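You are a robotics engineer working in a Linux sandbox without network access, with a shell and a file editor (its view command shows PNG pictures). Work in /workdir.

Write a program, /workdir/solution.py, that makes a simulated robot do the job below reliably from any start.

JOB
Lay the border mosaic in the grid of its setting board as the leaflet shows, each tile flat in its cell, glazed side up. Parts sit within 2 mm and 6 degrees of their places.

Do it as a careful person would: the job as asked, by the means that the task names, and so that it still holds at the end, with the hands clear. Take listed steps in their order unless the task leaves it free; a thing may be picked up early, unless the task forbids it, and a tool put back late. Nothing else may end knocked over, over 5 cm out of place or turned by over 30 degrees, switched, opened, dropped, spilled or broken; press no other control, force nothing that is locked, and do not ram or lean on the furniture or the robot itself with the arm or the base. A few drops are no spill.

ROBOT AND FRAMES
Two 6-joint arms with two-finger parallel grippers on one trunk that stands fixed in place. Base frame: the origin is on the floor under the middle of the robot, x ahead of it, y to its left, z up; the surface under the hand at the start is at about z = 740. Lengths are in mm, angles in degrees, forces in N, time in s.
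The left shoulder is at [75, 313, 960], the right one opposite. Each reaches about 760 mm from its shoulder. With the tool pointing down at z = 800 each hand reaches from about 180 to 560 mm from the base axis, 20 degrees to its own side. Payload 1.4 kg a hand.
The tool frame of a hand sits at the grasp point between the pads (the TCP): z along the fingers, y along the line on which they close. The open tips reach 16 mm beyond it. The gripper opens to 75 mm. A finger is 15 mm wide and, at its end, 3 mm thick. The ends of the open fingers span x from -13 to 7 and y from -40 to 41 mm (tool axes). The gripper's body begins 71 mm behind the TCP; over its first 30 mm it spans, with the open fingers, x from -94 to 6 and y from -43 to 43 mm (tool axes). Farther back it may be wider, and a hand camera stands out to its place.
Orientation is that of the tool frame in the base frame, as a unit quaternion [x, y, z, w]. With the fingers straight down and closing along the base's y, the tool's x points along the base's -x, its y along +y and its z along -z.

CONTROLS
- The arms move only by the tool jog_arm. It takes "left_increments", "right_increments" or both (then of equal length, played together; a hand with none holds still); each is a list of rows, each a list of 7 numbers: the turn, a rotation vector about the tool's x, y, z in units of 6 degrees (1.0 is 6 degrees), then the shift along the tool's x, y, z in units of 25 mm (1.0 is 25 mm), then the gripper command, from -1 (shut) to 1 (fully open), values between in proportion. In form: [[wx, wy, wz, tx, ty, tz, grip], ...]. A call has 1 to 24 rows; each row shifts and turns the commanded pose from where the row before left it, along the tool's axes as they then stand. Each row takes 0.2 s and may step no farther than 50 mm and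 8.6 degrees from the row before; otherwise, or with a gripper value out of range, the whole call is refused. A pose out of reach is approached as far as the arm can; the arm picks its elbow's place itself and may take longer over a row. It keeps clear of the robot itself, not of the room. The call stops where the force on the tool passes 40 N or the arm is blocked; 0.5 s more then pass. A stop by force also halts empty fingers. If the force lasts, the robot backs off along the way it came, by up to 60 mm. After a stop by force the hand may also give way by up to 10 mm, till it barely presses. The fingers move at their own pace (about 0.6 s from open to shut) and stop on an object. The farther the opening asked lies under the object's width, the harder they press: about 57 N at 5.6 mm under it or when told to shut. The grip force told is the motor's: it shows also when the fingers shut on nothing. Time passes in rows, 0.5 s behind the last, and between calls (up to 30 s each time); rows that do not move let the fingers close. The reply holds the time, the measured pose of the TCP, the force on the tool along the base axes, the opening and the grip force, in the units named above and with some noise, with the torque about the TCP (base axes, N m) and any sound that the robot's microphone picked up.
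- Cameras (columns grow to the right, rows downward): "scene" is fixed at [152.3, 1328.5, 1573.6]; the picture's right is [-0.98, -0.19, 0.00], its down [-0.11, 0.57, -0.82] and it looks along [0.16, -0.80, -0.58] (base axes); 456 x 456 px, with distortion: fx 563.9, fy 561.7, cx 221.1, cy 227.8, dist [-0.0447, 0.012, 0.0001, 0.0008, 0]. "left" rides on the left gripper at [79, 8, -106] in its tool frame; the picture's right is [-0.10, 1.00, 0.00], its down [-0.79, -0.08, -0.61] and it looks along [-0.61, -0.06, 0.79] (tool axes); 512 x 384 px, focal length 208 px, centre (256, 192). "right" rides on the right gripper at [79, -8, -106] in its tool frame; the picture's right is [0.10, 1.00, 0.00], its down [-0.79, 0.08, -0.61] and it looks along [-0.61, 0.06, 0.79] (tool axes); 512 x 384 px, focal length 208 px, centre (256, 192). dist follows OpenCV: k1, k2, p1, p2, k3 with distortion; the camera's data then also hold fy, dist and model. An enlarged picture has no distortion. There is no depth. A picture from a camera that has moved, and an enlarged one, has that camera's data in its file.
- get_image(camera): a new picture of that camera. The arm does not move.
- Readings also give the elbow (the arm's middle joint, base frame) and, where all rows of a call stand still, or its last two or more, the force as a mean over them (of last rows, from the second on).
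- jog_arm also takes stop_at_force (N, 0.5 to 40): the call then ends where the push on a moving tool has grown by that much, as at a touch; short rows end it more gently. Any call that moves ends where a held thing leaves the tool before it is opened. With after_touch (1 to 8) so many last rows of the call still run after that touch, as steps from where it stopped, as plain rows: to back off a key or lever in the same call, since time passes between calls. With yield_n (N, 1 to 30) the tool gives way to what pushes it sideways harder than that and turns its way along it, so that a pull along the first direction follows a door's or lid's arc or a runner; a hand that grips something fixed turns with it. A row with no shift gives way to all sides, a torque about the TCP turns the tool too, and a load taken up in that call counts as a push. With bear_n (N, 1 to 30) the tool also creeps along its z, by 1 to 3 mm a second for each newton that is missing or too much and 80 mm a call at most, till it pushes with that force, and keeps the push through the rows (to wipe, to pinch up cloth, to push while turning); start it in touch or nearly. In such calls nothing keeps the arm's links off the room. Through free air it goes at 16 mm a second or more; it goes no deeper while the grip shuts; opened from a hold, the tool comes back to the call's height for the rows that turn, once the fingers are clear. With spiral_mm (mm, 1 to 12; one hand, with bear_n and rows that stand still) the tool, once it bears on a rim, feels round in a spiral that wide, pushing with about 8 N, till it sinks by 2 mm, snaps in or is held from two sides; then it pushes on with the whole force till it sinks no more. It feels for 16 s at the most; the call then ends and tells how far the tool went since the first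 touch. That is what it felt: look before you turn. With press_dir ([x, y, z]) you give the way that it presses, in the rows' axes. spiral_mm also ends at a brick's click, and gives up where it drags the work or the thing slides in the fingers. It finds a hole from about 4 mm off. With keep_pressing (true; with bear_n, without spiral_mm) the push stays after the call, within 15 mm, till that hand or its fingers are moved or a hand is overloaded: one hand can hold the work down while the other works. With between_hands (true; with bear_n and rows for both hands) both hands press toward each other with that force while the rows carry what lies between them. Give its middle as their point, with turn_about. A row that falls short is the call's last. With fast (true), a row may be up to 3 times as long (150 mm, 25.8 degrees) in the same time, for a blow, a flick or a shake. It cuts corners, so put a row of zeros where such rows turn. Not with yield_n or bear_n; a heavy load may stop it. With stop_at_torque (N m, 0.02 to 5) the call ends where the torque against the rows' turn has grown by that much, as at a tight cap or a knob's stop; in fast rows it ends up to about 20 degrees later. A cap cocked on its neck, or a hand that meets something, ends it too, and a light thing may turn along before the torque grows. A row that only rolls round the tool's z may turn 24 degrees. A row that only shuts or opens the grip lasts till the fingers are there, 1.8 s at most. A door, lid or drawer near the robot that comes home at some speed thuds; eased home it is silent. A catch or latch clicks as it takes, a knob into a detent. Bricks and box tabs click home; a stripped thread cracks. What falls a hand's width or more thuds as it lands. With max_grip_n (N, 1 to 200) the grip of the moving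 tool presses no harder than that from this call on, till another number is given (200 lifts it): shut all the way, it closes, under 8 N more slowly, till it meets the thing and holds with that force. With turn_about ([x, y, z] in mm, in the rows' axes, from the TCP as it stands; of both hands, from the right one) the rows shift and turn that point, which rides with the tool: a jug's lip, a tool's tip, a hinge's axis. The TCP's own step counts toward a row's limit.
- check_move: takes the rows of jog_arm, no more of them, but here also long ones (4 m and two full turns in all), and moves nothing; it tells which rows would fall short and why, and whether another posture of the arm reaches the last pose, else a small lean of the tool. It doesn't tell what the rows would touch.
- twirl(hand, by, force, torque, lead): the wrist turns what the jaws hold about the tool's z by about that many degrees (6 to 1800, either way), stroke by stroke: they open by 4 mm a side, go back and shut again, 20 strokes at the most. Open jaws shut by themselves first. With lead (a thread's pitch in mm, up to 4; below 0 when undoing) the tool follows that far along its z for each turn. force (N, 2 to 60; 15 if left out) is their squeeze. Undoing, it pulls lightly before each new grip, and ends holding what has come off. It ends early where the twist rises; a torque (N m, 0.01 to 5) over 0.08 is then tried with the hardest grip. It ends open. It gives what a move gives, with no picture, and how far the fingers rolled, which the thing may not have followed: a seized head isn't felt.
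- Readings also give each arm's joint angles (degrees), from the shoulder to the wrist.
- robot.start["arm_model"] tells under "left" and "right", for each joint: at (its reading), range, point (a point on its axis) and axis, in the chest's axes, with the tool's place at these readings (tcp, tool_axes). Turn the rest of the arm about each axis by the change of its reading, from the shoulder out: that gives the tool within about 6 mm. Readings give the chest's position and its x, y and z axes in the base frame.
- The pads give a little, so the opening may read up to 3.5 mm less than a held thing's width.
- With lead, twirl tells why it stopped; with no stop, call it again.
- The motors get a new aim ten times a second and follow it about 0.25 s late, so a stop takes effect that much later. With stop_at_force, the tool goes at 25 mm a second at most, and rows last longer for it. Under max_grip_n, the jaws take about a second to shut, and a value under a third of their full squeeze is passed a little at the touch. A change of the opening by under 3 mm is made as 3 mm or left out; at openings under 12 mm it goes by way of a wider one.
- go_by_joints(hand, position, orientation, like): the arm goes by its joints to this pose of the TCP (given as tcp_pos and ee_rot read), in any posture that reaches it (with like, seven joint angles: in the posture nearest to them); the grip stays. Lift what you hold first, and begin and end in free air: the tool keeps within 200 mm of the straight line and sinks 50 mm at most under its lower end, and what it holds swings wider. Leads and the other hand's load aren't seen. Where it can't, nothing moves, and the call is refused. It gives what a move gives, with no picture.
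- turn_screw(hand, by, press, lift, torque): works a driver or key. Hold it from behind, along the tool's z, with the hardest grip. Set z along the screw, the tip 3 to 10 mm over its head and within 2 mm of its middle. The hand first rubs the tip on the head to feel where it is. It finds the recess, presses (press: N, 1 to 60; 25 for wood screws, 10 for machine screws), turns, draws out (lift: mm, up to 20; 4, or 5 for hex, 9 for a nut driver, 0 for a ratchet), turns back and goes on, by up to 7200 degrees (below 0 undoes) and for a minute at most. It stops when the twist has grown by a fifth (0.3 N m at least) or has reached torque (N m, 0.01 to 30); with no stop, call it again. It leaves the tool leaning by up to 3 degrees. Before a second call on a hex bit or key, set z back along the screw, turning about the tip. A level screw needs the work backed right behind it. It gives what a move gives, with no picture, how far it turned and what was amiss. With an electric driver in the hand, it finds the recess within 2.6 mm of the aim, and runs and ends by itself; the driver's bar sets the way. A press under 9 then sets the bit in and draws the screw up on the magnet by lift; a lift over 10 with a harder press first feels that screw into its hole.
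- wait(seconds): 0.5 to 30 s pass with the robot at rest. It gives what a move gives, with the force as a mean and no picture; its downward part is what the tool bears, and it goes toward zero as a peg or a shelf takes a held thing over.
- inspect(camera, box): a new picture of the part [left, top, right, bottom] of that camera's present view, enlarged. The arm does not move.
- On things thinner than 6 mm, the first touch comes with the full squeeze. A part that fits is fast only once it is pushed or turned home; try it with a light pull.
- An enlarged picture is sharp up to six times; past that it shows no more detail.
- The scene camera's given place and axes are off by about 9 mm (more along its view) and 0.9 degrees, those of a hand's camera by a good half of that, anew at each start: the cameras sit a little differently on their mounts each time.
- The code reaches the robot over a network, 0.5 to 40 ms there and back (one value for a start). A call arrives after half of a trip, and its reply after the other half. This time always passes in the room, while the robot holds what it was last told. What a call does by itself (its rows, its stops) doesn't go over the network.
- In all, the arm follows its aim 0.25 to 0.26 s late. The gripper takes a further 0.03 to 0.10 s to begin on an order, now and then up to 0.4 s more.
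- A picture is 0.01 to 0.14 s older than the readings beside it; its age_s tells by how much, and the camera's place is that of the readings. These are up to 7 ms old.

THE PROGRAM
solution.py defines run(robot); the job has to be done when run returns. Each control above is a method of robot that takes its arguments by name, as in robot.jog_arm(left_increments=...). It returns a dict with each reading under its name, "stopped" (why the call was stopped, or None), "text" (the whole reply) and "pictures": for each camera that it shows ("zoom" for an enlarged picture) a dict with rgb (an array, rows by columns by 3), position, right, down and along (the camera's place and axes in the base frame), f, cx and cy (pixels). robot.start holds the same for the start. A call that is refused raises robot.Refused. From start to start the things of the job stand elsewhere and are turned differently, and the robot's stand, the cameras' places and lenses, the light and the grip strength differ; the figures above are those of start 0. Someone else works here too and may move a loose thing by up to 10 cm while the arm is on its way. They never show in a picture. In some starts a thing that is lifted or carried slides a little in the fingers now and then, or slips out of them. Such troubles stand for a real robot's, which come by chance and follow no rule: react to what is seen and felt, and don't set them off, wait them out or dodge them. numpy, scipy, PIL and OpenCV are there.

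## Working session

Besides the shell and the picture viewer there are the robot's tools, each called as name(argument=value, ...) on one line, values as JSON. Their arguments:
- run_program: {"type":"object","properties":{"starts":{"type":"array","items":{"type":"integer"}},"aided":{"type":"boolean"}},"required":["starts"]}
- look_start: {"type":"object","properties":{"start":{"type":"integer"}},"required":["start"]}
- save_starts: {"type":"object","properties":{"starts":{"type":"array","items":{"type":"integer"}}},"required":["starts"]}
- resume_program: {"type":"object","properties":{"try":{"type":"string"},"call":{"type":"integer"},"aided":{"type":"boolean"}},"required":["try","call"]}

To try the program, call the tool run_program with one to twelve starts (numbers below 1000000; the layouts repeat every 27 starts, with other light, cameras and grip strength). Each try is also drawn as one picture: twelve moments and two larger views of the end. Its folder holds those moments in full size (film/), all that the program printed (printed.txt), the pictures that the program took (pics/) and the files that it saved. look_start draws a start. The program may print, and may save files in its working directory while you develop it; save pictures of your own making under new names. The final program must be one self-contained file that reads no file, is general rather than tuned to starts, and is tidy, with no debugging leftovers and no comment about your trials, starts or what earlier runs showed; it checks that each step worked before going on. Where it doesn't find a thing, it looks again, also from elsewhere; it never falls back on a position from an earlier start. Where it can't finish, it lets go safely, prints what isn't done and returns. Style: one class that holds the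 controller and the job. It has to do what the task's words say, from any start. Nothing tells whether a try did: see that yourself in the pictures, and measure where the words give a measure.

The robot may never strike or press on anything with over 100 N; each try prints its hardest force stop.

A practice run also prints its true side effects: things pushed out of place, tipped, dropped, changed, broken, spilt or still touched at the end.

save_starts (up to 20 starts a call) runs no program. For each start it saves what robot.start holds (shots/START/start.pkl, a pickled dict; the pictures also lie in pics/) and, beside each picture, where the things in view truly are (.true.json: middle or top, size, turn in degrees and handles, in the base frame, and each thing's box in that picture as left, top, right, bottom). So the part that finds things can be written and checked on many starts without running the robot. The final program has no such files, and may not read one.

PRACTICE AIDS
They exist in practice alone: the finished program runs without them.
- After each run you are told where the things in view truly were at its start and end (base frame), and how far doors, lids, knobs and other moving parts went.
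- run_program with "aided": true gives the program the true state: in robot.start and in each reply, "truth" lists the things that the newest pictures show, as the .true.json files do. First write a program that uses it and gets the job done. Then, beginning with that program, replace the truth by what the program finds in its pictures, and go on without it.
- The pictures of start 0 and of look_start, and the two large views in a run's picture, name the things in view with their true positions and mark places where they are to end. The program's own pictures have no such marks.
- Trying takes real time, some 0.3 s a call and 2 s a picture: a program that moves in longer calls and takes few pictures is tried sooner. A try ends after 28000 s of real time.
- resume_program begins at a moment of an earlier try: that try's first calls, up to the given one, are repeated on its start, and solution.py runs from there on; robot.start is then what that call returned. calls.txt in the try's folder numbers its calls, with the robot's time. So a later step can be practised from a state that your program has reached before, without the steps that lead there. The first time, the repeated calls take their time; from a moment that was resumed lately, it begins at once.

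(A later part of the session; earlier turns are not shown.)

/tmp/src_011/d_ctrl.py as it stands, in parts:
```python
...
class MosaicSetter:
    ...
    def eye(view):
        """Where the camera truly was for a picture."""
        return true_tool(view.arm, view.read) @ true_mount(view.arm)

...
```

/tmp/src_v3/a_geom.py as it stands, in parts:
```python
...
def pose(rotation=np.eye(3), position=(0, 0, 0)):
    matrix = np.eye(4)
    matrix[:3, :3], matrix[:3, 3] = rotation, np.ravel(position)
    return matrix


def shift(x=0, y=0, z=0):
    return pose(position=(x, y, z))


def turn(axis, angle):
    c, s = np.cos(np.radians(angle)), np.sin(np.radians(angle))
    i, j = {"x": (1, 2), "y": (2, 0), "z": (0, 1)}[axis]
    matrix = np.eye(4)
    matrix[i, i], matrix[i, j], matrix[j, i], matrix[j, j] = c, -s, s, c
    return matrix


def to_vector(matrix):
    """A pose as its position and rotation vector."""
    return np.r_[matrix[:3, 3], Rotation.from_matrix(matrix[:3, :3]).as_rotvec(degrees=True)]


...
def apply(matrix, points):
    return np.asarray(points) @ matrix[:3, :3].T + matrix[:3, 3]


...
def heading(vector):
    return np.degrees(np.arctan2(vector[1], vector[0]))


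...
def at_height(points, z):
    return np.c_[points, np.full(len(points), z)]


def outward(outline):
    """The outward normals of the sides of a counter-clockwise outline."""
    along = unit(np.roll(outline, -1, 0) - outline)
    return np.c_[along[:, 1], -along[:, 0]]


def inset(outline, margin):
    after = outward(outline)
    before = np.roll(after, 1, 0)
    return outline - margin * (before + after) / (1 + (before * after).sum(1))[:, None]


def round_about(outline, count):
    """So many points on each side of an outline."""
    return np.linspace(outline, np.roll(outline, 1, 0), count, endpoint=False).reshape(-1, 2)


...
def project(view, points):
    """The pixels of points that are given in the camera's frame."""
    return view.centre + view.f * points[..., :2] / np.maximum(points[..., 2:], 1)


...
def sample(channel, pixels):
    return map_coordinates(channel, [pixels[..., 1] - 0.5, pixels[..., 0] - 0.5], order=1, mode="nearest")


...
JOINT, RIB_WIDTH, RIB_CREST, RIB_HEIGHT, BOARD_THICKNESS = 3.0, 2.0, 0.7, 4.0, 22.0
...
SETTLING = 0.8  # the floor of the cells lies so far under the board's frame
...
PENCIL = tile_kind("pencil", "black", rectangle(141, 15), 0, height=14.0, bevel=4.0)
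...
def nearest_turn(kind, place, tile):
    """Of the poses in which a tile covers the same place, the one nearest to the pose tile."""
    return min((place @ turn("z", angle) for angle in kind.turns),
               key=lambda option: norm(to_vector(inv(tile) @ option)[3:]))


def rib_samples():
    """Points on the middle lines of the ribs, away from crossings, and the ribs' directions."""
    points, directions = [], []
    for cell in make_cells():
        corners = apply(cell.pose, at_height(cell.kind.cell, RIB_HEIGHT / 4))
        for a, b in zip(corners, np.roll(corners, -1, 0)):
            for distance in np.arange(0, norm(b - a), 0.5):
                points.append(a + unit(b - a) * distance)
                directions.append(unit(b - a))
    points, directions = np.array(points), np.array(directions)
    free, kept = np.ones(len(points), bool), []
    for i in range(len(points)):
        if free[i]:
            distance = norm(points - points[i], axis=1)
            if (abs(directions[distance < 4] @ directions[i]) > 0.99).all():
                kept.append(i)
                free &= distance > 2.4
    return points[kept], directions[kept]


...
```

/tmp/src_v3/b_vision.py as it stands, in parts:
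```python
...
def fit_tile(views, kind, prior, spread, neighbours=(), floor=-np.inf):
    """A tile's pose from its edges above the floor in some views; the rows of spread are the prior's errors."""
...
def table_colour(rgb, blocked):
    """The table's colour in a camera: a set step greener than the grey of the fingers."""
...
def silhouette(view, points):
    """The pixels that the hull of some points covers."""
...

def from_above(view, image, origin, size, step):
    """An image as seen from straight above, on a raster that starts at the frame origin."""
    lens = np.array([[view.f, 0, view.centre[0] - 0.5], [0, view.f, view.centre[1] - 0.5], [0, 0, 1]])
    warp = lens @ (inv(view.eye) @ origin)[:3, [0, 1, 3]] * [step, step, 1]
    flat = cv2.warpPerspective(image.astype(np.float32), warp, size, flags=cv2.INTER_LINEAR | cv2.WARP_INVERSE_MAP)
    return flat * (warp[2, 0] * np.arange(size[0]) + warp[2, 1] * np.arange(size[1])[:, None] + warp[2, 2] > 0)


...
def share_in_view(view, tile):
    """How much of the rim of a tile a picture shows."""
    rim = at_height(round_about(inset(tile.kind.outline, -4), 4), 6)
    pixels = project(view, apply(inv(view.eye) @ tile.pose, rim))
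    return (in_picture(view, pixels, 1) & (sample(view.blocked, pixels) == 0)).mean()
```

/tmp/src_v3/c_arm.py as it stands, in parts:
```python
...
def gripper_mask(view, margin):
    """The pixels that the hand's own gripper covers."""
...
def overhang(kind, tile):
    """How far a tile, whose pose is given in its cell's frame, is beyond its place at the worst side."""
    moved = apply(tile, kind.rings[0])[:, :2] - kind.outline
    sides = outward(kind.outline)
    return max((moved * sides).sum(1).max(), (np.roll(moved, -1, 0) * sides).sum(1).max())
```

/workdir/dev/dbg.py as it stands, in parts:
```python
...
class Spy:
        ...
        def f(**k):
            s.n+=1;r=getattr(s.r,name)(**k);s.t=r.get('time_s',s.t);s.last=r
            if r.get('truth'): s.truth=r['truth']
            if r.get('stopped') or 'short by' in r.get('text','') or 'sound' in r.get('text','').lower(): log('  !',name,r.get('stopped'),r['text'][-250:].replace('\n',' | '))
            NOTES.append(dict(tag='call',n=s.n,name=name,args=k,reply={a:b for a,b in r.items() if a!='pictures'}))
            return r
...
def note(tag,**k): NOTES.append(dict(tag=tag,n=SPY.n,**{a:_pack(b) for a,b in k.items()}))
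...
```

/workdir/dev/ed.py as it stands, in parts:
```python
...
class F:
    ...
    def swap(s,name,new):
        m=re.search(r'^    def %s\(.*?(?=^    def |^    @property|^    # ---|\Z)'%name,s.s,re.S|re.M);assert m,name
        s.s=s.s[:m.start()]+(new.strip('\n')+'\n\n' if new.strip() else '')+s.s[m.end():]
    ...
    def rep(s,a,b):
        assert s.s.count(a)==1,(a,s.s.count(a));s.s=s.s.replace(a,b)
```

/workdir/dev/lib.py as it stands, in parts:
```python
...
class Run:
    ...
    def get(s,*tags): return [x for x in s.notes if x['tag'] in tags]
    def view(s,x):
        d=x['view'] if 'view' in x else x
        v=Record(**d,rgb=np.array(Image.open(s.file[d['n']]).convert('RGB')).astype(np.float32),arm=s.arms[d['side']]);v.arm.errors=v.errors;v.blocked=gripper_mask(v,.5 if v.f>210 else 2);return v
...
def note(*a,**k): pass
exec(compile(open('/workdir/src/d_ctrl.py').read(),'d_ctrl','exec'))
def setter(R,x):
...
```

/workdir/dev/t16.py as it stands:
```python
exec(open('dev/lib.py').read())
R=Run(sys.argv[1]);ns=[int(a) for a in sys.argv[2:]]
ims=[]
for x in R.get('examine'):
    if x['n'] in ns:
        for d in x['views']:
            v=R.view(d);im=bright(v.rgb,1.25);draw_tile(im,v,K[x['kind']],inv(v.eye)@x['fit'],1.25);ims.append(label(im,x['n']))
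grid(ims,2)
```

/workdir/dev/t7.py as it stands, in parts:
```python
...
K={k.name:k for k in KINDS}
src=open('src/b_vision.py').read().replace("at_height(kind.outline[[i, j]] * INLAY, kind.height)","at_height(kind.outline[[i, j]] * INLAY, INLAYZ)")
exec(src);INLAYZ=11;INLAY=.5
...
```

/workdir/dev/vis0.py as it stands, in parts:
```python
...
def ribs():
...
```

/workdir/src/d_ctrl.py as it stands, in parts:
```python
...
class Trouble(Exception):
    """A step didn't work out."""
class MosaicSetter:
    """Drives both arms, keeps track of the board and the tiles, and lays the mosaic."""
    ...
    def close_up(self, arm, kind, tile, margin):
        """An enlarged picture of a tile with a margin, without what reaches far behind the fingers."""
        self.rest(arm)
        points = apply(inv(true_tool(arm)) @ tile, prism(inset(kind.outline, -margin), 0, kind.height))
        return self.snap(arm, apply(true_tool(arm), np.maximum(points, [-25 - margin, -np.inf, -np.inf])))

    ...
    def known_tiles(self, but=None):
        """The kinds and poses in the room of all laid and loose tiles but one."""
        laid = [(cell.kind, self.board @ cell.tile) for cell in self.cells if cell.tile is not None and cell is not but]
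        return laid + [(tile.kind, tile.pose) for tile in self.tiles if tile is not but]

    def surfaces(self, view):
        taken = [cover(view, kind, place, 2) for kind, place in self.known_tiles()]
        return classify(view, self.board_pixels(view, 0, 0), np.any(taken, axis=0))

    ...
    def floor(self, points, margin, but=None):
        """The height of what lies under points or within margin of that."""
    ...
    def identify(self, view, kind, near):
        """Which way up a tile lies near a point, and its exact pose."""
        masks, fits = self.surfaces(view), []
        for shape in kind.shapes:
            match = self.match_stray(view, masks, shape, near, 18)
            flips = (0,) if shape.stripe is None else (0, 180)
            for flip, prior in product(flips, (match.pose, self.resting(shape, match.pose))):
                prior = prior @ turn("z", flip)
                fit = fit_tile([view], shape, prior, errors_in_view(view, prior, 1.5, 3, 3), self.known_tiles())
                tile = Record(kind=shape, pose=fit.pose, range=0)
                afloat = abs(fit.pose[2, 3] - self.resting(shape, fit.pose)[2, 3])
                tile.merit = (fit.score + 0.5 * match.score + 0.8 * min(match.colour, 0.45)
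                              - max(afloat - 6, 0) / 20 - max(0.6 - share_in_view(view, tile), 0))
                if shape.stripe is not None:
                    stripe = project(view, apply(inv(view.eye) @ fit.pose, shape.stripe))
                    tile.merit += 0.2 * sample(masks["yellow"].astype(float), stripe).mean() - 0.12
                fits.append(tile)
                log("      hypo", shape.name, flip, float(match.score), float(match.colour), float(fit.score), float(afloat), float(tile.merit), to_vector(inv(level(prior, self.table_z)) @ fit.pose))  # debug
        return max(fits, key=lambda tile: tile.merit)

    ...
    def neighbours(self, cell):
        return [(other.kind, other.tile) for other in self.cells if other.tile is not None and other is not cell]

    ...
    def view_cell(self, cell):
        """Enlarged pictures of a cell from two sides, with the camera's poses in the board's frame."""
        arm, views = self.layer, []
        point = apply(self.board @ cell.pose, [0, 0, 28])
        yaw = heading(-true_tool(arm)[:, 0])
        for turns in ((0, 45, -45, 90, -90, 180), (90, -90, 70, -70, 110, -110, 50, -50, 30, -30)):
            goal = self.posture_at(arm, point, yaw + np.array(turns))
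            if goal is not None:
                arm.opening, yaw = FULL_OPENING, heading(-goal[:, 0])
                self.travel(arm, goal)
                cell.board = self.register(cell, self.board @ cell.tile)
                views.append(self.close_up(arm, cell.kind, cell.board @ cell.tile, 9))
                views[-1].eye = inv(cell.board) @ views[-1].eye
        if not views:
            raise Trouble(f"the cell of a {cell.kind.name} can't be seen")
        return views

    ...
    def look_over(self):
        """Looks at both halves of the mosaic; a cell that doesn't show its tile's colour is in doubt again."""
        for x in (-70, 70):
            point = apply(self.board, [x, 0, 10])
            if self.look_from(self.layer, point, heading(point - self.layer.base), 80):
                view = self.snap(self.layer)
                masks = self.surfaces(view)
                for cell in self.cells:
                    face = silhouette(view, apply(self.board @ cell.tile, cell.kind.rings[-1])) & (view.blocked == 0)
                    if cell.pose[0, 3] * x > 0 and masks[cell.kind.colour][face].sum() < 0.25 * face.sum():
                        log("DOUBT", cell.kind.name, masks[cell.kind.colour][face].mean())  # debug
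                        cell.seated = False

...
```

```bash
cd /workdir; cat > dev/t31.py <<'EOF'
exec(open('dev/lib.py').read())
def colours(R):
    x=R.get('observe')[0];v=R.view(x);return table_colour(v.rgb,gripper_mask(v,0))
def at_exam(R,x,col):
    m=MosaicSetter(Record(start=R.start));m.board=np.eye(4);m.map=shift(-750,-750);m.layer=R.arms['left'];m.layer.table_colour=col
    cell=min(m.cells,key=lambda c:abs(c.pose-x['cell']).max());cell.tile=x['prior']
    for k,t in x['laid']: min([c for c in m.cells if c.kind.name==k],key=lambda c:norm(c.pose[:2,3]-t[:2,3])).tile=t
    views=[R.view(d) for d in x['views']]
    for v in views: v.blocked=gripper_mask(v,.5);v.masks=m.surfaces(v)
    return m,cell,views
if __name__=='__main__':
  for name in sys.argv[1:]:
    R=Run(name);col=colours(R)
    for x in R.get('examine'):
        m,cell,views=at_exam(R,x,col);p=x['fit']
        sh=[v.masks[cell.kind.colour][silhouette(v,apply(p,cell.kind.rings[-1]))&(v.blocked==0)].mean() for v in views]
        foot=apply(p,at_height(round_about(inset(cell.kind.outline,3),4),0))
        print(name,x['n'],cell.kind.name,np.array(sh),round((m.floor(foot,0,cell)-foot[:,2]).max(),1),to_vector(inv(nearest_turn(cell.kind,cell.pose,p))@p))
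EOF
export OMP_NUM_THREADS=1 OPENBLAS_NUM_THREADS=1; python3 dev/t31.py 023_start12 022_start10 019_start4 2>&1 | cut -c1-130
```

```text
023_start12 184 lozenge [0.72 0.72] 4.8 [ 0.03  0.29 -0.76  0.02 -0.08  0.29]
023_start12 364 lozenge [0.66 0.72] 4.6 [-0.24  0.04 -0.32 -0.17  0.79 -0.08]
023_start12 407 white corner [1. 1.] 4.7 [-0.16 -0.13 -0.69 -0.06  0.04  0.5 ]
023_start12 444 white corner [1. 1.] 4.5 [-0.38 -0.13 -0.47  0.04  0.12 -0.52]
023_start12 524 white corner [1. 1.] 4.8 [-0.16 -0.01 -0.76 -0.17  0.04 -0.99]
023_start12 593 white corner [1. 1.] 4.6 [-0.1   0.02 -0.54  0.07  0.35  0.32]
023_start12 659 yellow corner [1. 1.] 4.1 [ 2.18  0.14  1.77 -0.19 -6.92  0.39]
023_start12 674 yellow corner [1. 1.] 4.8 [-0.43 -0.1  -0.76 -0.11  0.37  0.3 ]
023_start12 714 yellow corner [1. 1.] 4.9 [ 0.24 -0.24 -0.8   0.29 -0.35  0.71]
023_start12 749 yellow corner [1. 1.] 5.0 [-0.4   0.31 -0.89 -0.53  0.39  0.43]
023_start12 852 yellow corner [1. 1.] 4.9 [-0.27 -0.2  -0.83  0.1   0.26 -0.75]
023_start12 921 wide bar [0.66 0.87] 4.5 [ 1.92 -0.32  0.87 -0.18 -8.19 -0.76]
023_start12 937 wide bar [0.88 0.96] 5.0 [-0.52 -0.78 -0.76  0.47 -0.09 -0.17]
023_start12 1068 wide bar [0.49 0.85] 4.3 [ 2.96 -0.16  1.12 -0.16 -8.51  0.46]
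023_start12 1084 wide bar [0.87 0.94] 4.8 [-0.14 -0.26 -0.69 -0.17 -0.08  0.19]
023_start12 1220 narrow bar [0. 0.] 10.3 [-17.43  -0.45   0.33  -0.04  -4.14   0.3 ]
023_start12 1237 narrow bar [0. 0.] 10.6 [-18.28  -0.64  -0.14  -0.33  -1.1   -0.  ]
023_start12 1252 narrow bar [0. 0.] 8.6 [-17.8   -0.3    2.    -0.38   2.81   0.07]
023_start12 1265 narrow bar [0. 0.] 8.6 [ 1.85 -0.39 -4.32  0.36  0.67 -0.1 ]
023_start12 1291 narrow bar [0. 0.] 4.7 [-0.18 -0.29 -0.61 -0.03  0.9   0.53]
023_start12 1393 narrow bar [0. 0.] 5.1 [-0.76 -0.02 -1.08 -0.1   0.08  0.38]
023_start12 1502 narrow bar [0. 0.] 3.5 [  3.17  -0.18   2.11   0.84 -13.6   -0.76]
023_start12 1518 narrow bar [0. 0.] 4.4 [-0.22  0.08  0.14 -0.33  4.06  0.06]
023_start12 1642 narrow bar [0. 0.] 4.8 [  1.93  -0.25   0.75   0.79 -14.03   0.27]
023_start12 1656 narrow bar [0. 0.] 4.4 [  2.16  -0.4    1.13  -0.02 -16.8    0.44]
023_start12 1670 narrow bar [0. 0.] 6.4 [  0.95   0.1   -0.45   1.5  -12.66  -1.01]
023_start12 1687 narrow bar [0. 0.] 5.4 [-0.68 -0.17 -1.   -0.85  0.18  0.42]
023_start12 1765 pencil [0.3  0.43] 2.2 [-1.91 -0.89  3.59  1.5   1.51  0.19]
023_start12 1780 pencil [0.51 0.27] 5.7 [ 1.21 -0.15 -0.95  1.02 -0.64 -0.24]
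023_start12 1928 pencil [0.96 0.93] 5.3 [-0.03  0.22 -0.98  0.37 -0.29  0.25]
022_start10 189 lozenge [0.72 0.59] 4.8 [ 0.04  0.32 -0.56  0.12  0.71 -0.11]
022_start10 252 lozenge [0.72 0.73] 4.8 [-0.17  0.18 -0.52  0.53  0.23 -0.66]
022_start10 301 white corner [1. 1.] 4.8 [-0.4  -0.56 -0.72 -0.2   0.25 -0.18]
022_start10 370 white corner [1. 1.] 5.3 [-0.08  0.03 -1.08 -0.19  0.96  0.43]
022_start10 437 white corner [1. 1.] 4.7 [-0.39 -0.45 -0.59 -0.16  0.25  0.11]
022_start10 544 white corner [0.28 0.98] 5.1 [ 0.04 -0.35 -0.94  0.27  0.76 -0.02]
022_start10 584 yellow corner [1. 1.] 4.9 [ 0.02  0.31 -0.82  0.09  0.25 -0.45]
022_start10 634 yellow corner [1. 1.] 5.0 [ 0.17  0.23 -0.9  -0.1   0.39 -0.12]
022_start10 713 yellow corner [1. 1.] 4.0 [ 2.4   0.12  1.92 -0.03 -6.98  0.93]
022_start10 732 yellow corner [1. 1.] 4.9 [-0.94  0.54 -0.8   0.34  0.13  0.01]
022_start10 800 yellow corner [0.56 0.23] 4.4 [ 0.29  0.32 -0.36 -0.25  0.17  0.  ]
022_start10 836 wide bar [1.   0.99] 4.9 [-0.41  0.21 -0.79  0.29 -0.06 -0.07]
022_start10 884 wide bar [1. 1.] 4.8 [ 0.24 -0.25 -0.66 -0.23 -0.14 -0.02]
022_start10 927 narrow bar [1.   0.99] 5.0 [-0.03  0.16 -0.86 -0.37 -0.02  0.14]
022_start10 975 narrow bar [0.97 0.84] 4.5 [ 0.79 -2.25  1.1  -3.04 -0.61 -0.2 ]
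022_start10 992 narrow bar [0.93 0.86] 3.5 [ 1.55 -2.36  2.4  -3.57 -0.87 -0.28]
022_start10 1010 narrow bar [0.97 0.99] 4.8 [ 0.21  0.41 -0.56  0.39 -0.92 -0.42]
022_start10 1046 narrow bar [1.   0.99] 4.8 [-0.14  0.   -0.66 -0.15  0.34  0.07]
022_start10 1096 narrow bar [0.95 0.98] 3.8 [-2.82 -0.2   1.41 -0.19 13.64  0.48]
022_start10 1115 narrow bar [1.   0.89] 4.8 [ 0.09 -0.4  -0.55 -0.36 -0.22 -0.22]
022_start10 1160 pencil [0.86 0.86] 5.5 [ 0.02  0.21 -1.34  0.88 -0.07 -0.14]
022_start10 1212 pencil [0.96 1.  ] 5.2 [ 0.17  0.14 -0.9   0.11 -0.22 -0.01]
022_start10 1258 pencil [0.98 1.  ] 4.9 [-0.   -0.35 -0.87  0.12  0.03  0.1 ]
022_start10 1353 pencil [0.53 0.54] 6.3 [ 0.34  0.02 -0.68  0.02  1.4   0.17]
019_start4 156 lozenge [0.61 0.72] 4.9 [-0.27  0.41 -0.69 -0.32  0.57  0.06]
019_start4 213 lozenge [0.63 0.72] 4.6 [-0.57 -0.44 -0.31 -0.33  0.91 -0.34]
019_start4 324 white corner [1. 1.] 4.2 [-3.15  1.14  1.91  5.44  7.61 -0.9 ]
019_start4 341 white corner [1. 1.] 4.9 [ 0.21 -0.32 -0.81 -0.04  0.31  0.55]
019_start4 383 white corner [1. 1.] 4.9 [ 0.01 -0.21 -0.85 -0.02  0.05  0.15]
019_start4 505 white corner [1. 1.] 5.0 [ 0.05  0.31 -0.96 -0.11 -0.1   1.08]
019_start4 620 white corner [1. 1.] 4.9 [-0.33 -0.38 -0.79 -0.05  0.83 -0.39]
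019_start4 670 yellow corner [1. 1.] 3.8 [-0.02  0.63  0.52 -1.08  0.59  0.03]
019_start4 724 yellow corner [1. 1.] 5.2 [-0.29 -0.2  -1.11  0.14  0.06 -0.35]
019_start4 857 yellow corner [1. 1.] 4.7 [-0.51  0.2  -0.61  0.02  0.51 -0.54]
019_start4 951 yellow corner [0.99 1.  ] 4.7 [-0.42  0.4  -0.61 -0.05  0.3  -0.2 ]
019_start4 1075 wide bar [0.99 1.  ] 4.4 [-1.98 -0.36  1.03 -0.06  8.67  0.07]
019_start4 1091 wide bar [0.99 1.  ] 5.0 [ 0.51 -0.31 -0.89 -0.3   0.06  0.05]
019_start4 1165 wide bar [0.99 0.97] 4.7 [-0.46  0.01 -0.38  0.02 -2.1  -0.26]
019_start4 1221 narrow bar [0.86 0.77] 4.9 [-0.34  0.01 -0.49 -0.11 -3.77 -0.11]
019_start4 1288 narrow bar [0.43 0.87] 4.5 [ 0.57 -0.35 -0.13  0.2  -3.3   0.04]
019_start4 1376 narrow bar [0.77 0.55] 3.2 [-1.17  0.73  1.53  0.97 -2.49 -0.09]
019_start4 1391 narrow bar [0.58 0.9 ] 6.3 [ 1.42  0.49 -1.81  0.06 -4.64 -0.3 ]
019_start4 1539 narrow bar [0.92 0.9 ] 4.8 [ 0.19 -0.15 -0.8  -0.   -0.44  0.39]
019_start4 1577 pencil [0.99 0.98] 4.7 [-0.11  0.07 -0.64  0.25  0.06  0.1 ]
019_start4 1714 pencil [0.51 0.16] 2.5 [-3.42  2.29  2.89 24.47  0.24  0.43]
019_start4 1736 pencil [0.19 0.41] 3.8 [ 1.52  2.49  1.97 23.11  0.59  0.32]
019_start4 1754 pencil [0.98 0.89] 4.8 [ 0.02 -0.19 -0.72  0.29  0.06 -0.06]
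019_start4 2050 pencil [0.85 0.85] 5.1 [-2.51  2.83 -0.42  8.22 -0.19 -0.08]
019_start4 2066 pencil [0.83 0.98] 2.7 [-2.06  0.82  1.56  4.48  0.01  0.07]
019_start4 2083 pencil [0.99 1.  ] 6.2 [-3.55  1.12 -1.55  8.87 -0.19 -0.09]
019_start4 2099 pencil [0.81 0.86] 5.0 [-3.02  2.6  -0.32  7.66 -0.23 -0.06]
019_start4 2115 pencil [0.99 0.8 ] 2.8 [0.35 0.79 1.52 4.63 0.09 0.08]
019_start4 2130 pencil [0.83 0.84] 5.5 [-1.36  2.8  -0.74  7.31 -0.3  -0.09]
019_start4 2146 pencil [0.99 0.82] 2.9 [-1.85  0.86  1.37  4.51 -0.02  0.02]
019_start4 2159 pencil [0.81 0.84] 5.2 [-3.36  2.68 -0.5   7.57 -0.24 -0.08]
019_start4 2176 pencil [0.98 0.83] 3.2 [-4.8   1.08  1.19  5.2  -0.07  0.01]
019_start4 2193 pencil [0.8  0.83] 5.3 [-5.23  2.78 -0.74  7.43 -0.13 -0.02]
019_start4 2209 pencil [0.98 0.8 ] 3.1 [-4.82  1.13  1.16  5.31 -0.03  0.  ]
019_start4 2225 pencil [0.98 0.98] 4.8 [-5.77 -0.51  0.11  6.34 -0.48 -0.2 ]
019_start4 2241 pencil [0.81 0.82] 5.6 [-5.88  3.05 -0.82  8.23 -0.32 -0.07]
019_start4 2256 pencil [0.84 1.  ] 3.6 [-0.46  1.63  0.93  6.69 -0.14 -0.02]
019_start4 2272 pencil [0.99 1.  ] 4.8 [-0.69 -1.58 -0.65  0.52 -0.14 -0.06]
```

```bash
cd /workdir; sed -i 's/    x=R.get(.observe.)\[0\];v=R.view(x);return/    S=R.get("search")\n    if S and "colours" in S[0]: return S[0]["colours"][0]\n    x=[x for x in R.get("observe") if x["view"]["side"]=="left"][0];v=R.view(x);return/' dev/t31.py; export OMP_NUM_THREADS=1 OPENBLAS_NUM_THREADS=1; python3 dev/t31.py 023_start12 2>&1 | cut -c1-130 | tail -19;  python3 dev/t16.py 019_start4 2050 2066 2272; cat /tmp/sim1.txt
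```

```text
023_start12 921 wide bar [1. 1.] 4.5 [ 1.92 -0.32  0.87 -0.18 -8.19 -0.76]
023_start12 937 wide bar [0.98 1.  ] 5.0 [-0.52 -0.78 -0.76  0.47 -0.09 -0.17]
023_start12 1068 wide bar [1. 1.] 4.3 [ 2.96 -0.16  1.12 -0.16 -8.51  0.46]
023_start12 1084 wide bar [0.99 1.  ] 4.8 [-0.14 -0.26 -0.69 -0.17 -0.08  0.19]
023_start12 1220 narrow bar [0. 0.] 10.3 [-17.43  -0.45   0.33  -0.04  -4.14   0.3 ]
023_start12 1237 narrow bar [0. 0.] 10.6 [-18.28  -0.64  -0.14  -0.33  -1.1   -0.  ]
023_start12 1252 narrow bar [0. 0.] 8.6 [-17.8   -0.3    2.    -0.38   2.81   0.07]
023_start12 1265 narrow bar [0.   0.01] 8.6 [ 1.85 -0.39 -4.32  0.36  0.67 -0.1 ]
023_start12 1291 narrow bar [0.97 0.79] 4.7 [-0.18 -0.29 -0.61 -0.03  0.9   0.53]
023_start12 1393 narrow bar [1.   0.99] 5.1 [-0.76 -0.02 -1.08 -0.1   0.08  0.38]
023_start12 1502 narrow bar [0.98 0.96] 3.5 [  3.17  -0.18   2.11   0.84 -13.6   -0.76]
023_start12 1518 narrow bar [0.92 1.  ] 4.4 [-0.22  0.08  0.14 -0.33  4.06  0.06]
023_start12 1642 narrow bar [0.99 1.  ] 4.8 [  1.93  -0.25   0.75   0.79 -14.03   0.27]
023_start12 1656 narrow bar [0.95 0.99] 4.4 [  2.16  -0.4    1.13  -0.02 -16.8    0.44]
023_start12 1670 narrow bar [0.96 1.  ] 6.4 [  0.95   0.1   -0.45   1.5  -12.66  -1.01]
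023_start12 1687 narrow bar [1.   0.99] 5.4 [-0.68 -0.17 -1.   -0.85  0.18  0.42]
023_start12 1765 pencil [0.63 0.8 ] 2.2 [-1.91 -0.89  3.59  1.5   1.51  0.19]
023_start12 1780 pencil [0.79 0.65] 5.7 [ 1.21 -0.15 -0.95  1.02 -0.64 -0.24]
023_start12 1928 pencil [0.99 1.  ] 5.3 [-0.03  0.22 -0.98  0.37 -0.29  0.25]
012_start0 1 ok  F 2 D 1 lean>0 8 lean>20 0 cpu 9
016_start1 1 ok  F 7 D 3 lean>0 6 lean>20 0 cpu 11
016_start2 1 ok  F 3 D 0 lean>0 9 lean>20 0 cpu 13
016_start3 1 ok  F 6 D 2 lean>0 4 lean>20 0 cpu 13
015_start4 1 BAD [('pencil', [array([209.,  53.])])] F 7 D 0 lean>0 2 lean>20 0 cpu 21
016_start5 1 ok  F 4 D 0 lean>0 8 lean>20 0 cpu 22
017_start6 1 ok  F 6 D 0 lean>0 4 lean>20 0 cpu 13
017_start7 1 ok  F 6 D 0 lean>0 4 lean>20 0 cpu 11
017_start8 1 ok  F 4 D 3 lean>0 5 lean>20 0 cpu 13
```

View /workdir/pics/z.png

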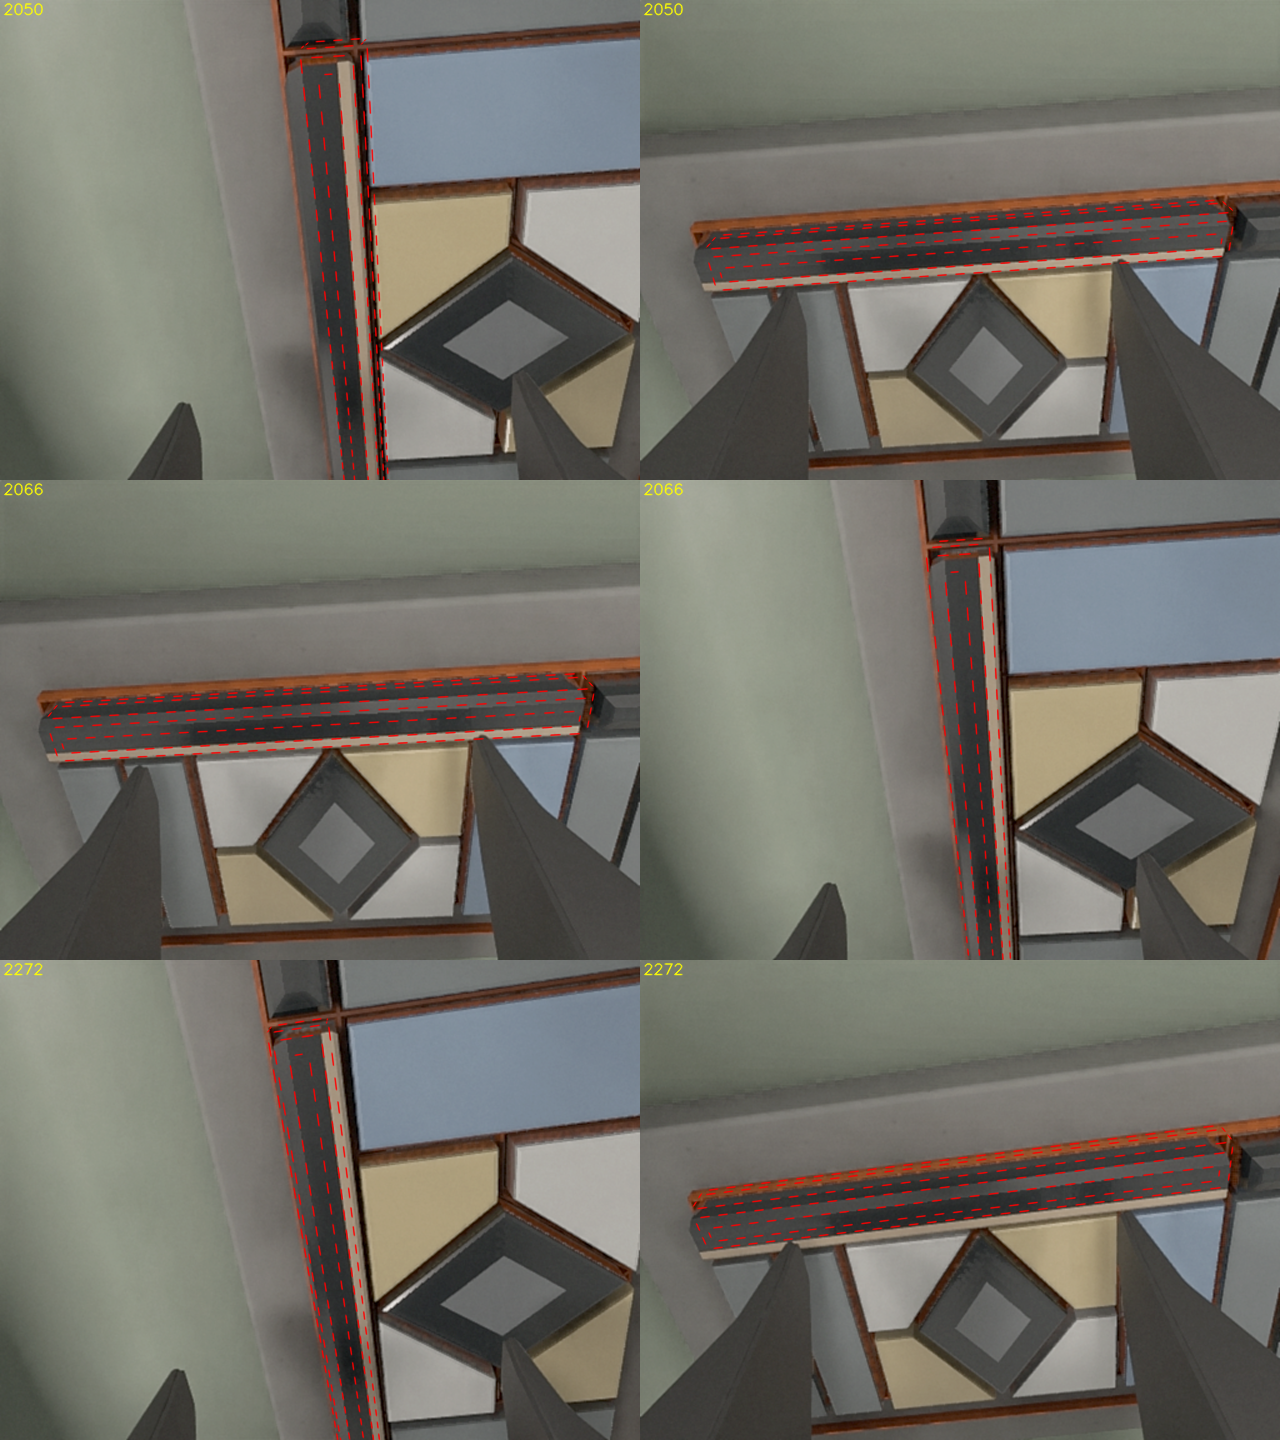

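```bash
cd /workdir; cat > /tmp/p.py <<'EOF'
exec(open('dev/ed.py').read())
with F('src/a_geom.py') as f:
    f.rep('''def rib_samples():''','''def perches(kind):
    """The poses, in its cell's frame, in which a tile lies with one of its sides on a rib."""
    for normal in outward(kind.outline):
        depths, facing = kind.outline @ normal, turn("z", heading(normal))
        tilt = turn("y", -np.degrees(np.arcsin(RIB_HEIGHT / np.ptp(depths))))
        yield facing @ shift(depths.min() + 2.5, 0, -SETTLING) @ tilt @ shift(-depths.min()) @ inv(facing)


def rib_samples():''')
with F('src/b_vision.py') as f:
    f.rep('''def from_above(''','''def colour_share(view, masks, kind, tile):
    """How much of what a picture shows of a tile's upper face has the colour that it should have."""
    top = kind.rings[-1] if kind.stripe is None else kind.rings.reshape(-1, 3)
    face = silhouette(view, apply(tile, top)) & (view.blocked == 0)
    return masks[kind.colour][face].mean() if face.any() else 1


def stripe_merit(view, masks, kind, tile):
    """How far the unglazed stripe that a tile on its side has to show speaks for or against it."""
    if kind.stripe is None:
        return 0
    return 0.2 * sample(masks["yellow"].astype(float), project(view, apply(inv(view.eye) @ tile, kind.stripe))).mean() - 0.12


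def from_above(''')
with F('src/d_ctrl.py') as f:
    f.rep('''                              - max(afloat - 6, 0) / 20 - max(0.6 - share_in_view(view, tile), 0))
                if shape.stripe is not None:
                    stripe = project(view, apply(inv(view.eye) @ fit.pose, shape.stripe))
                    tile.merit += 0.2 * sample(masks["yellow"].astype(float), stripe).mean() - 0.12
''','''                              + stripe_merit(view, masks, shape, fit.pose)
                              - max(afloat - 6, 0) / 20 - max(0.6 - share_in_view(view, tile), 0))
''')
    f.rep('''"""Enlarged pictures of a cell from two sides, with the camera's poses in the board's frame."""''','''"""Enlarged pictures of a cell from two sides, with the camera's poses put right by the ribs."""''')
    f.rep('''                views.append(self.close_up(arm, cell.kind, cell.board @ cell.tile, 9))
                views[-1].eye = inv(cell.board) @ views[-1].eye
''','''                view = self.close_up(arm, cell.kind, cell.board @ cell.tile, 9)
                view.eye = self.board @ inv(cell.board) @ view.eye
                view.masks = self.surfaces(view)
                views.append(view)
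''')
    f.swap('examine','''    def fit_at_cell(self, views, cell, shape, prior, spread):
        """Fits a tile near a cell, in the board's frame; its merit is less where it can't be or has another colour."""
        fit = fit_tile(views, shape, self.board @ prior, np.diag(spread), self.known_tiles(cell),
                       self.board[2, 3] + RIB_HEIGHT)
        foot = apply(fit.pose, at_height(round_about(inset(shape.outline, 3), 4), 0))
        buried = (self.floor(foot, 0, cell) - foot[:, 2]).max() - RIB_HEIGHT
        colour = max(colour_share(view, view.masks, shape, fit.pose) for view in views)
        merit = (fit.score + max(stripe_merit(view, view.masks, shape, fit.pose) for view in views)
                 - max(buried - 2.5, 0) / 10 - max(0.25 - colour, 0))
        return Record(kind=shape, pose=inv(self.board) @ fit.pose, merit=merit)

    def examine(self, cell):
        """Measures how the tile at a cell lies, and whether it is down in its cell."""
        def best_of(guesses):
            return max((self.fit_at_cell(views, cell, *guess) for guess in guesses), key=lambda fit: fit.merit)

        kind, views = cell.kind, self.view_cell(cell)
        target = nearest_turn(kind, cell.pose, cell.tile)
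        tight, loose, wide = [0.4, 0.4, 0.6, 0.6, 0.6, 0.8], [1.2, 1.2, 1.5, 3, 3, 2], [2.5, 2.5, 2, 4, 4, 4]
        fit = best_of([(kind, target, tight), (kind, target @ shift(z=1.5), loose), (kind, cell.tile, wide)]
                      + [(kind, target @ perch, loose) for perch in perches(kind)]
                      + [(kind.shapes[1], target @ turn("z", angle), loose) for angle in (0, 180) if kind is PENCIL])
        if fit.merit < 0.42:
            fit = best_of([(fit.kind, fit.pose, wide)] + [(kind, cell.tile @ shift(x, y, z), wide) for x, y, z
                                                          in product((-10, -5, 0, 5, 10), (-10, -5, 0, 5, 10), (3, 9))])
        note("examine", views=views, kind=kind, prior=cell.tile, fit=fit.pose, shape=fit.kind, cell=cell.pose, laid=[(k.name, t) for k, t in self.neighbours(cell)], board=self.board, colour=self.layer.table_colour)  # debug
        log("LAID", fit.kind.name, to_vector(inv(target) @ fit.pose), apply(fit.pose, fit.kind.foot)[:, 2], float(fit.merit))  # debug
        if fit.merit < 0.36:
            cell.tile = None
            self.lost.append((kind, apply(self.board, cell.pose[:3, 3])))
            raise Trouble(f"the {kind.name} isn't at its cell")
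        if fit.kind is not kind:
            cell.tile = None
            self.tiles.append(Record(kind=fit.kind, pose=cell.board @ fit.pose, range=0))
            raise Trouble(f"the {kind.name} has fallen on its side")
        off = inv(target) @ fit.pose
        cell.seated = apply(off, kind.foot)[:, 2].max() < 1.6 and overhang(kind, off) < 1.6
        cell.tile = target @ shift(*0.8 * np.clip(off[:2, 3], -0.5, 0.5), -SETTLING) if cell.seated else fit.pose
''')
    f.rep('''                    face = silhouette(view, apply(self.board @ cell.tile, cell.kind.rings[-1])) & (view.blocked == 0)
                    if cell.pose[0, 3] * x > 0 and masks[cell.kind.colour][face].sum() < 0.25 * face.sum():
                        log("DOUBT", cell.kind.name, masks[cell.kind.colour][face].mean())  # debug
''','''                    if cell.pose[0, 3] * x > 0 and colour_share(view, masks, cell.kind, self.board @ cell.tile) < 0.25:
                        log("DOUBT", cell.kind.name, colour_share(view, masks, cell.kind, self.board @ cell.tile))  # debug
''')
EOF
python3 /tmp/p.py; cat > dev/t32.py <<'EOF'
exec(open('dev/t31.py').read().split("if __name__")[0])
L=[]
def log(*a): L.append(a)
for arg in sys.argv[1:]:
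    name,*ns=arg.split(':');R=Run(name);col=colours(R)
    for x in R.get('examine'):
        if ns and str(x['n']) not in ns: continue
        m,cell,views=at_exam(R,x,col);m.view_cell=lambda c:views;cell.board=m.board
        try: m.examine(cell)
        except Trouble as e: print('   ',e)
        a=L[-1];p=x['fit'];old=inv(nearest_turn(cell.kind,cell.pose,p))@p;was=apply(old,cell.kind.foot)[:,2].max()<1.6 and overhang(cell.kind,old)<1.6
        print('SAME' if was==cell.seated else 'DIFF',name,x['n'],a[1],'seated' if cell.seated else 'NOT',a[2],round(a[4],2),'' if norm((to_vector(old)-a[2])[:3])<1 else to_vector(old),flush=True)
EOF
sed -i 's/    views=\[R.view(d) for d in x\[.views.\]\]/    views=[R.view(d) for d in x["views"]]\n    if "board" in x:\n        for v in views: v.eye=inv(x["board"])@v.eye/' dev/t31.py
export OMP_NUM_THREADS=1 OPENBLAS_NUM_THREADS=1; time python3 dev/t32.py 023_start12 022_start10 019_start4 2>&1 | cut -c1-170; cat /tmp/sim1.txt | grep -c ok; grep BAD /tmp/sim1.txt
```

```text
SAME 023_start12 184 lozenge seated [ 0.03  0.29 -0.76  0.02 -0.08  0.29] 0.58 
SAME 023_start12 364 lozenge seated [-0.26  0.04 -0.31 -0.2   0.85 -0.09] 0.55 
SAME 023_start12 407 white corner seated [-0.17 -0.11 -0.69  0.02  0.11  0.52] 0.62 
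SAME 023_start12 444 white corner seated [-0.38 -0.13 -0.47  0.04  0.12 -0.52] 0.6 
SAME 023_start12 524 white corner seated [-0.15 -0.03 -0.76 -0.23 -0.05 -1.01] 0.63 
SAME 023_start12 593 white corner seated [-0.1   0.02 -0.54  0.07  0.35  0.32] 0.58 
SAME 023_start12 659 yellow corner NOT [ 2.19  0.14  1.77 -0.18 -6.96  0.39] 0.59 
SAME 023_start12 674 yellow corner seated [-0.43 -0.1  -0.76 -0.11  0.37  0.3 ] 0.61 
SAME 023_start12 714 yellow corner seated [ 0.24 -0.24 -0.8   0.29 -0.35  0.71] 0.66 
SAME 023_start12 749 yellow corner seated [-0.4   0.31 -0.89 -0.53  0.39  0.43] 0.58 
SAME 023_start12 852 yellow corner seated [-0.31 -0.23 -0.86 -0.06  0.47 -0.76] 0.6 
SAME 023_start12 921 wide bar NOT [ 1.92 -0.32  0.87 -0.18 -8.19 -0.76] 0.52 
SAME 023_start12 937 wide bar seated [-0.53 -0.78 -0.76  0.46 -0.09 -0.16] 0.56 
SAME 023_start12 1068 wide bar NOT [  3.16  -0.16   1.35  -0.03 -10.9    0.38] 0.49 
SAME 023_start12 1084 wide bar seated [-0.14 -0.26 -0.69 -0.17 -0.08  0.19] 0.54 
SAME 023_start12 1220 narrow bar NOT [ 1.95 -0.17  2.28 -0.27 -8.34  1.45] 0.46 [-17.43  -0.45   0.33  -0.04  -4.14   0.3 ]
    the narrow bar isn't at its cell
SAME 023_start12 1237 narrow bar NOT [-1.5  -0.26  1.32  0.23  1.27 -0.12] 0.22 [-18.28  -0.64  -0.14  -0.33  -1.1   -0.  ]
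    the narrow bar isn't at its cell
SAME 023_start12 1252 narrow bar NOT [-29.72  10.64  11.     2.33  -4.12  -1.73] 0.12 [-17.8   -0.3    2.    -0.38   2.81   0.07]
    the narrow bar isn't at its cell
SAME 023_start12 1265 narrow bar NOT [-29.16  -3.1   13.32   4.72   1.82   0.69] 0.14 [ 1.85 -0.39 -4.32  0.36  0.67 -0.1 ]
SAME 023_start12 1291 narrow bar seated [ 0.92 -0.61 -1.34 -0.05 -4.71  0.54] 0.61 [-0.18 -0.29 -0.61 -0.03  0.9   0.53]
DIFF 023_start12 1393 narrow bar NOT [-1.54  0.65 -1.55  0.36  4.62  0.27] 0.55 [-0.76 -0.02 -1.08 -0.1   0.08  0.38]
SAME 023_start12 1502 narrow bar NOT [  2.8   -0.52   1.33   0.03 -16.41  -0.16] 0.46 
SAME 023_start12 1518 narrow bar seated [-0.22  0.08  0.14 -0.33  4.06  0.06] 0.51 
SAME 023_start12 1642 narrow bar NOT [  2.16  -0.27   0.95   0.76 -17.14   0.33] 0.44 
SAME 023_start12 1656 narrow bar NOT [  2.17  -0.4    1.14  -0.05 -16.8    0.46] 0.46 
SAME 023_start12 1670 narrow bar NOT [  0.95   0.1   -0.45   1.5  -12.66  -1.01] 0.44 
SAME 023_start12 1687 narrow bar seated [-0.68 -0.17 -1.   -0.85  0.18  0.42] 0.52 
SAME 023_start12 1765 pencil NOT [-1.91 -0.89  3.59  1.5   1.51  0.19] 0.56 
SAME 023_start12 1780 pencil seated [ 1.21 -0.15 -0.95  1.02 -0.64 -0.24] 0.64 
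SAME 023_start12 1928 pencil seated [-0.03  0.22 -0.98  0.37 -0.29  0.25] 0.64 
SAME 022_start10 189 lozenge seated [ 0.05  0.31 -0.57 -0.02  0.6  -0.12] 0.48 
SAME 022_start10 252 lozenge seated [-0.19  0.19 -0.5   0.6   0.35 -0.68] 0.49 
SAME 022_start10 301 white corner seated [-0.39 -0.58 -0.72 -0.3   0.24 -0.19] 0.64 
SAME 022_start10 370 white corner seated [-0.08  0.03 -1.08 -0.19  0.96  0.43] 0.52 
SAME 022_start10 437 white corner seated [-0.37 -0.45 -0.59 -0.16  0.13  0.13] 0.61 
    the white corner isn't at its cell
DIFF 022_start10 544 white corner NOT [-0.51 -0.51 -0.21 -0.73  2.98 -0.33] 0.31 
SAME 022_start10 584 yellow corner seated [-0.    0.33 -0.81  0.23  0.35 -0.42] 0.57 
SAME 022_start10 634 yellow corner seated [ 0.15  0.24 -0.9  -0.06  0.53 -0.15] 0.55 
SAME 022_start10 713 yellow corner NOT [ 2.4   0.12  1.91 -0.02 -6.98  0.92] 0.53 
SAME 022_start10 732 yellow corner seated [-0.94  0.54 -0.8   0.34  0.13  0.01] 0.56 
    the yellow corner isn't at its cell
DIFF 022_start10 800 yellow corner NOT [-0.42 -5.8   1.12 -1.01  2.8  -0.64] 0.26 [ 0.29  0.32 -0.36 -0.25  0.17  0.  ]
SAME 022_start10 836 wide bar seated [-0.41  0.22 -0.78  0.3  -0.06 -0.07] 0.56 
SAME 022_start10 884 wide bar seated [ 0.23 -0.25 -0.66 -0.22 -0.06 -0.02] 0.49 
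SAME 022_start10 927 narrow bar seated [ 0.51  0.12 -0.57 -0.28 -3.5   0.15] 0.44 
SAME 022_start10 975 narrow bar NOT [ 0.29 -2.31  1.74 -5.97  2.16 -0.24] 0.37 
SAME 022_start10 992 narrow bar NOT [ 1.55 -2.36  2.4  -3.58 -0.87 -0.28] 0.4 
SAME 022_start10 1010 narrow bar seated [ 0.21  0.41 -0.56  0.39 -0.92 -0.42] 0.39 
SAME 022_start10 1046 narrow bar seated [-0.14  0.   -0.66 -0.15  0.34  0.07] 0.5 
SAME 022_start10 1096 narrow bar NOT [-3.11 -0.24  1.56 -0.35 17.04  0.42] 0.47 
SAME 022_start10 1115 narrow bar seated [ 0.88 -0.35 -0.84 -0.41 -5.04 -0.27] 0.5 
SAME 022_start10 1160 pencil seated [ 0.02  0.21 -1.34  0.88 -0.07 -0.14] 0.49 
SAME 022_start10 1212 pencil seated [ 0.16  0.28 -0.99  0.54 -0.23 -0.03] 0.49 
SAME 022_start10 1258 pencil seated [-0.   -0.35 -0.87  0.12  0.03  0.1 ] 0.48 
SAME 022_start10 1353 pencil seated [ 0.3  -0.07 -0.63 -0.32  1.25  0.16] 0.38 
SAME 019_start4 156 lozenge seated [-0.26  0.41 -0.69 -0.3   0.53  0.07] 0.58 
SAME 019_start4 213 lozenge seated [-0.57 -0.44 -0.31 -0.33  0.91 -0.34] 0.51 
SAME 019_start4 324 white corner NOT [-3.15  1.14  1.9   5.48  7.61 -0.89] 0.63 
SAME 019_start4 341 white corner seated [ 0.21 -0.34 -0.81 -0.16  0.31  0.53] 0.63 
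SAME 019_start4 383 white corner seated [ 0.01 -0.21 -0.85 -0.02  0.05  0.15] 0.61 
SAME 019_start4 505 white corner seated [ 0.07  0.31 -0.96 -0.14 -0.19  1.08] 0.61 
SAME 019_start4 620 white corner seated [-0.32 -0.4  -0.79 -0.17  0.78 -0.39] 0.58 
SAME 019_start4 670 yellow corner seated [ 0.01  0.65  0.51 -0.98  0.46  0.05] 0.57 
SAME 019_start4 724 yellow corner seated [-0.24 -0.21 -1.12  0.14 -0.16 -0.35] 0.58 
SAME 019_start4 857 yellow corner seated [-0.51  0.22 -0.61  0.13  0.49 -0.53] 0.61 
SAME 019_start4 951 yellow corner seated [-0.42  0.41 -0.61 -0.03  0.3  -0.2 ] 0.61 
SAME 019_start4 1075 wide bar NOT [-0.83 -0.29  1.9  -0.03  3.37  0.16] 0.44 [-1.98 -0.36  1.03 -0.06  8.67  0.07]
SAME 019_start4 1091 wide bar seated [ 0.51 -0.31 -0.89 -0.3   0.06  0.05] 0.55 
SAME 019_start4 1165 wide bar seated [-0.44  0.01 -0.37  0.02 -2.19 -0.26] 0.55 
SAME 019_start4 1221 narrow bar seated [-0.34  0.01 -0.49 -0.11 -3.77 -0.11] 0.48 
SAME 019_start4 1288 narrow bar seated [ 1.57 -0.26 -0.49  0.11 -9.13 -0.01] 0.52 [ 0.57 -0.35 -0.13  0.2  -3.3   0.04]
SAME 019_start4 1376 narrow bar NOT [-1.17  0.73  1.53  0.97 -2.49 -0.09] 0.54 
SAME 019_start4 1391 narrow bar seated [ 1.42  0.49 -1.81  0.06 -4.64 -0.3 ] 0.52 
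SAME 019_start4 1539 narrow bar seated [ 0.19 -0.15 -0.8  -0.   -0.44  0.39] 0.52 
SAME 019_start4 1577 pencil seated [-0.11  0.07 -0.64  0.25  0.06  0.1 ] 0.57 
SAME 019_start4 1714 pencil NOT [ 0.33  2.34  2.88 24.53  0.3   0.44] 0.66 [-3.42  2.29  2.89 24.47  0.24  0.43]
SAME 019_start4 1736 pencil NOT [ 1.52  2.51  1.98 23.21  0.59  0.32] 0.72 
SAME 019_start4 1754 pencil seated [ 0.02 -0.19 -0.72  0.29  0.06 -0.06] 0.6 
    the pencil has fallen on its side
SAME 019_start4 2050 pencil on its side NOT [  0.1    0.37  -2.53  -0.15   7.06 179.82] 0.58 [-2.51  2.83 -0.42  8.22 -0.19 -0.08]
    the pencil has fallen on its side
SAME 019_start4 2066 pencil on its side NOT [  -0.82   -1.14   -0.21    0.01   -8.18 -179.77] 0.69 [-2.06  0.82  1.56  4.48  0.01  0.07]
    the pencil has fallen on its side
SAME 019_start4 2083 pencil on its side NOT [ -0.63  -1.73   0.81  -0.52   7.84 179.63] 0.69 [-3.55  1.12 -1.55  8.87 -0.19 -0.09]
    the pencil has fallen on its side
SAME 019_start4 2099 pencil on its side NOT [  0.82   0.31  -2.41  -0.2    6.47 179.84] 0.61 [-3.02  2.6  -0.32  7.66 -0.23 -0.06]
    the pencil has fallen on its side
SAME 019_start4 2115 pencil on its side NOT [   0.46   -1.15   -0.3    -0.13   -8.01 -179.74] 0.69 [0.35 0.79 1.52 4.63 0.09 0.08]
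    the pencil has fallen on its side
SAME 019_start4 2130 pencil on its side NOT [  0.83   0.53  -2.76  -0.32   6.64 179.79] 0.56 [-1.36  2.8  -0.74  7.31 -0.3  -0.09]
    the pencil has fallen on its side
SAME 019_start4 2146 pencil on its side NOT [   0.26   -1.1    -0.33   -0.01   -8.12 -179.8 ] 0.68 [-1.85  0.86  1.37  4.51 -0.02  0.02]
    the pencil has fallen on its side
SAME 019_start4 2159 pencil on its side NOT [  0.58   0.35  -2.5   -0.26   6.91 179.8 ] 0.53 [-3.36  2.68 -0.5   7.57 -0.24 -0.08]
    the pencil has fallen on its side
SAME 019_start4 2176 pencil on its side NOT [  -0.33   -0.93   -0.5     0.07   -7.29 -179.83] 0.67 [-4.8   1.08  1.19  5.2  -0.07  0.01]
    the pencil has fallen on its side
SAME 019_start4 2193 pencil on its side NOT [  0.92   0.6   -2.75  -0.25   5.62 179.85] 0.52 [-5.23  2.78 -0.74  7.43 -0.13 -0.02]
    the pencil has fallen on its side
SAME 019_start4 2209 pencil on its side NOT [   0.37   -0.95   -0.58   -0.03   -7.63 -179.81] 0.67 [-4.82  1.13  1.16  5.31 -0.03  0.  ]
    the pencil has fallen on its side
SAME 019_start4 2225 pencil on its side NOT [  0.34  -2.64   1.96  -0.37   9.36 179.66] 0.59 [-5.77 -0.51  0.11  6.34 -0.48 -0.2 ]
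    the pencil has fallen on its side
SAME 019_start4 2241 pencil on its side NOT [  1.03   0.71  -2.93  -0.39   5.8  179.83] 0.49 [-5.88  3.05 -0.82  8.23 -0.32 -0.07]
    the pencil has fallen on its side
SAME 019_start4 2256 pencil on its side NOT [   0.21   -0.73   -0.75    0.07   -7.02 -179.86] 0.61 [-0.46  1.63  0.93  6.69 -0.14 -0.02]
SAME 019_start4 2272 pencil NOT [-3.67  3.08 -1.16  7.33 -0.2  -0.06] 0.47 [-0.69 -1.58 -0.65  0.52 -0.14 -0.06]
23
015_start4 1 BAD [('pencil', [array([209.,  53.])])] F 7 D 0 lean>0 2 lean>20 0 cpu 21
011_start9 1 BAD [('white corner', [array([196.,  64.])])] F 5 D 1 lean>0 6 lean>20 0 cpu 19
017_start7 2 BAD [('white corner', [array([217.,  23.])])] F 7 D 2 lean>0 5 lean>20 0 cpu 17
023_start12 2 BAD [('white corner', [array([780., 472.])])] F 9 D 6 lean>0 6 lean>20 1 cpu 24
real	3m27.711s
user	3m23.967s
sys	0m1.606s
```

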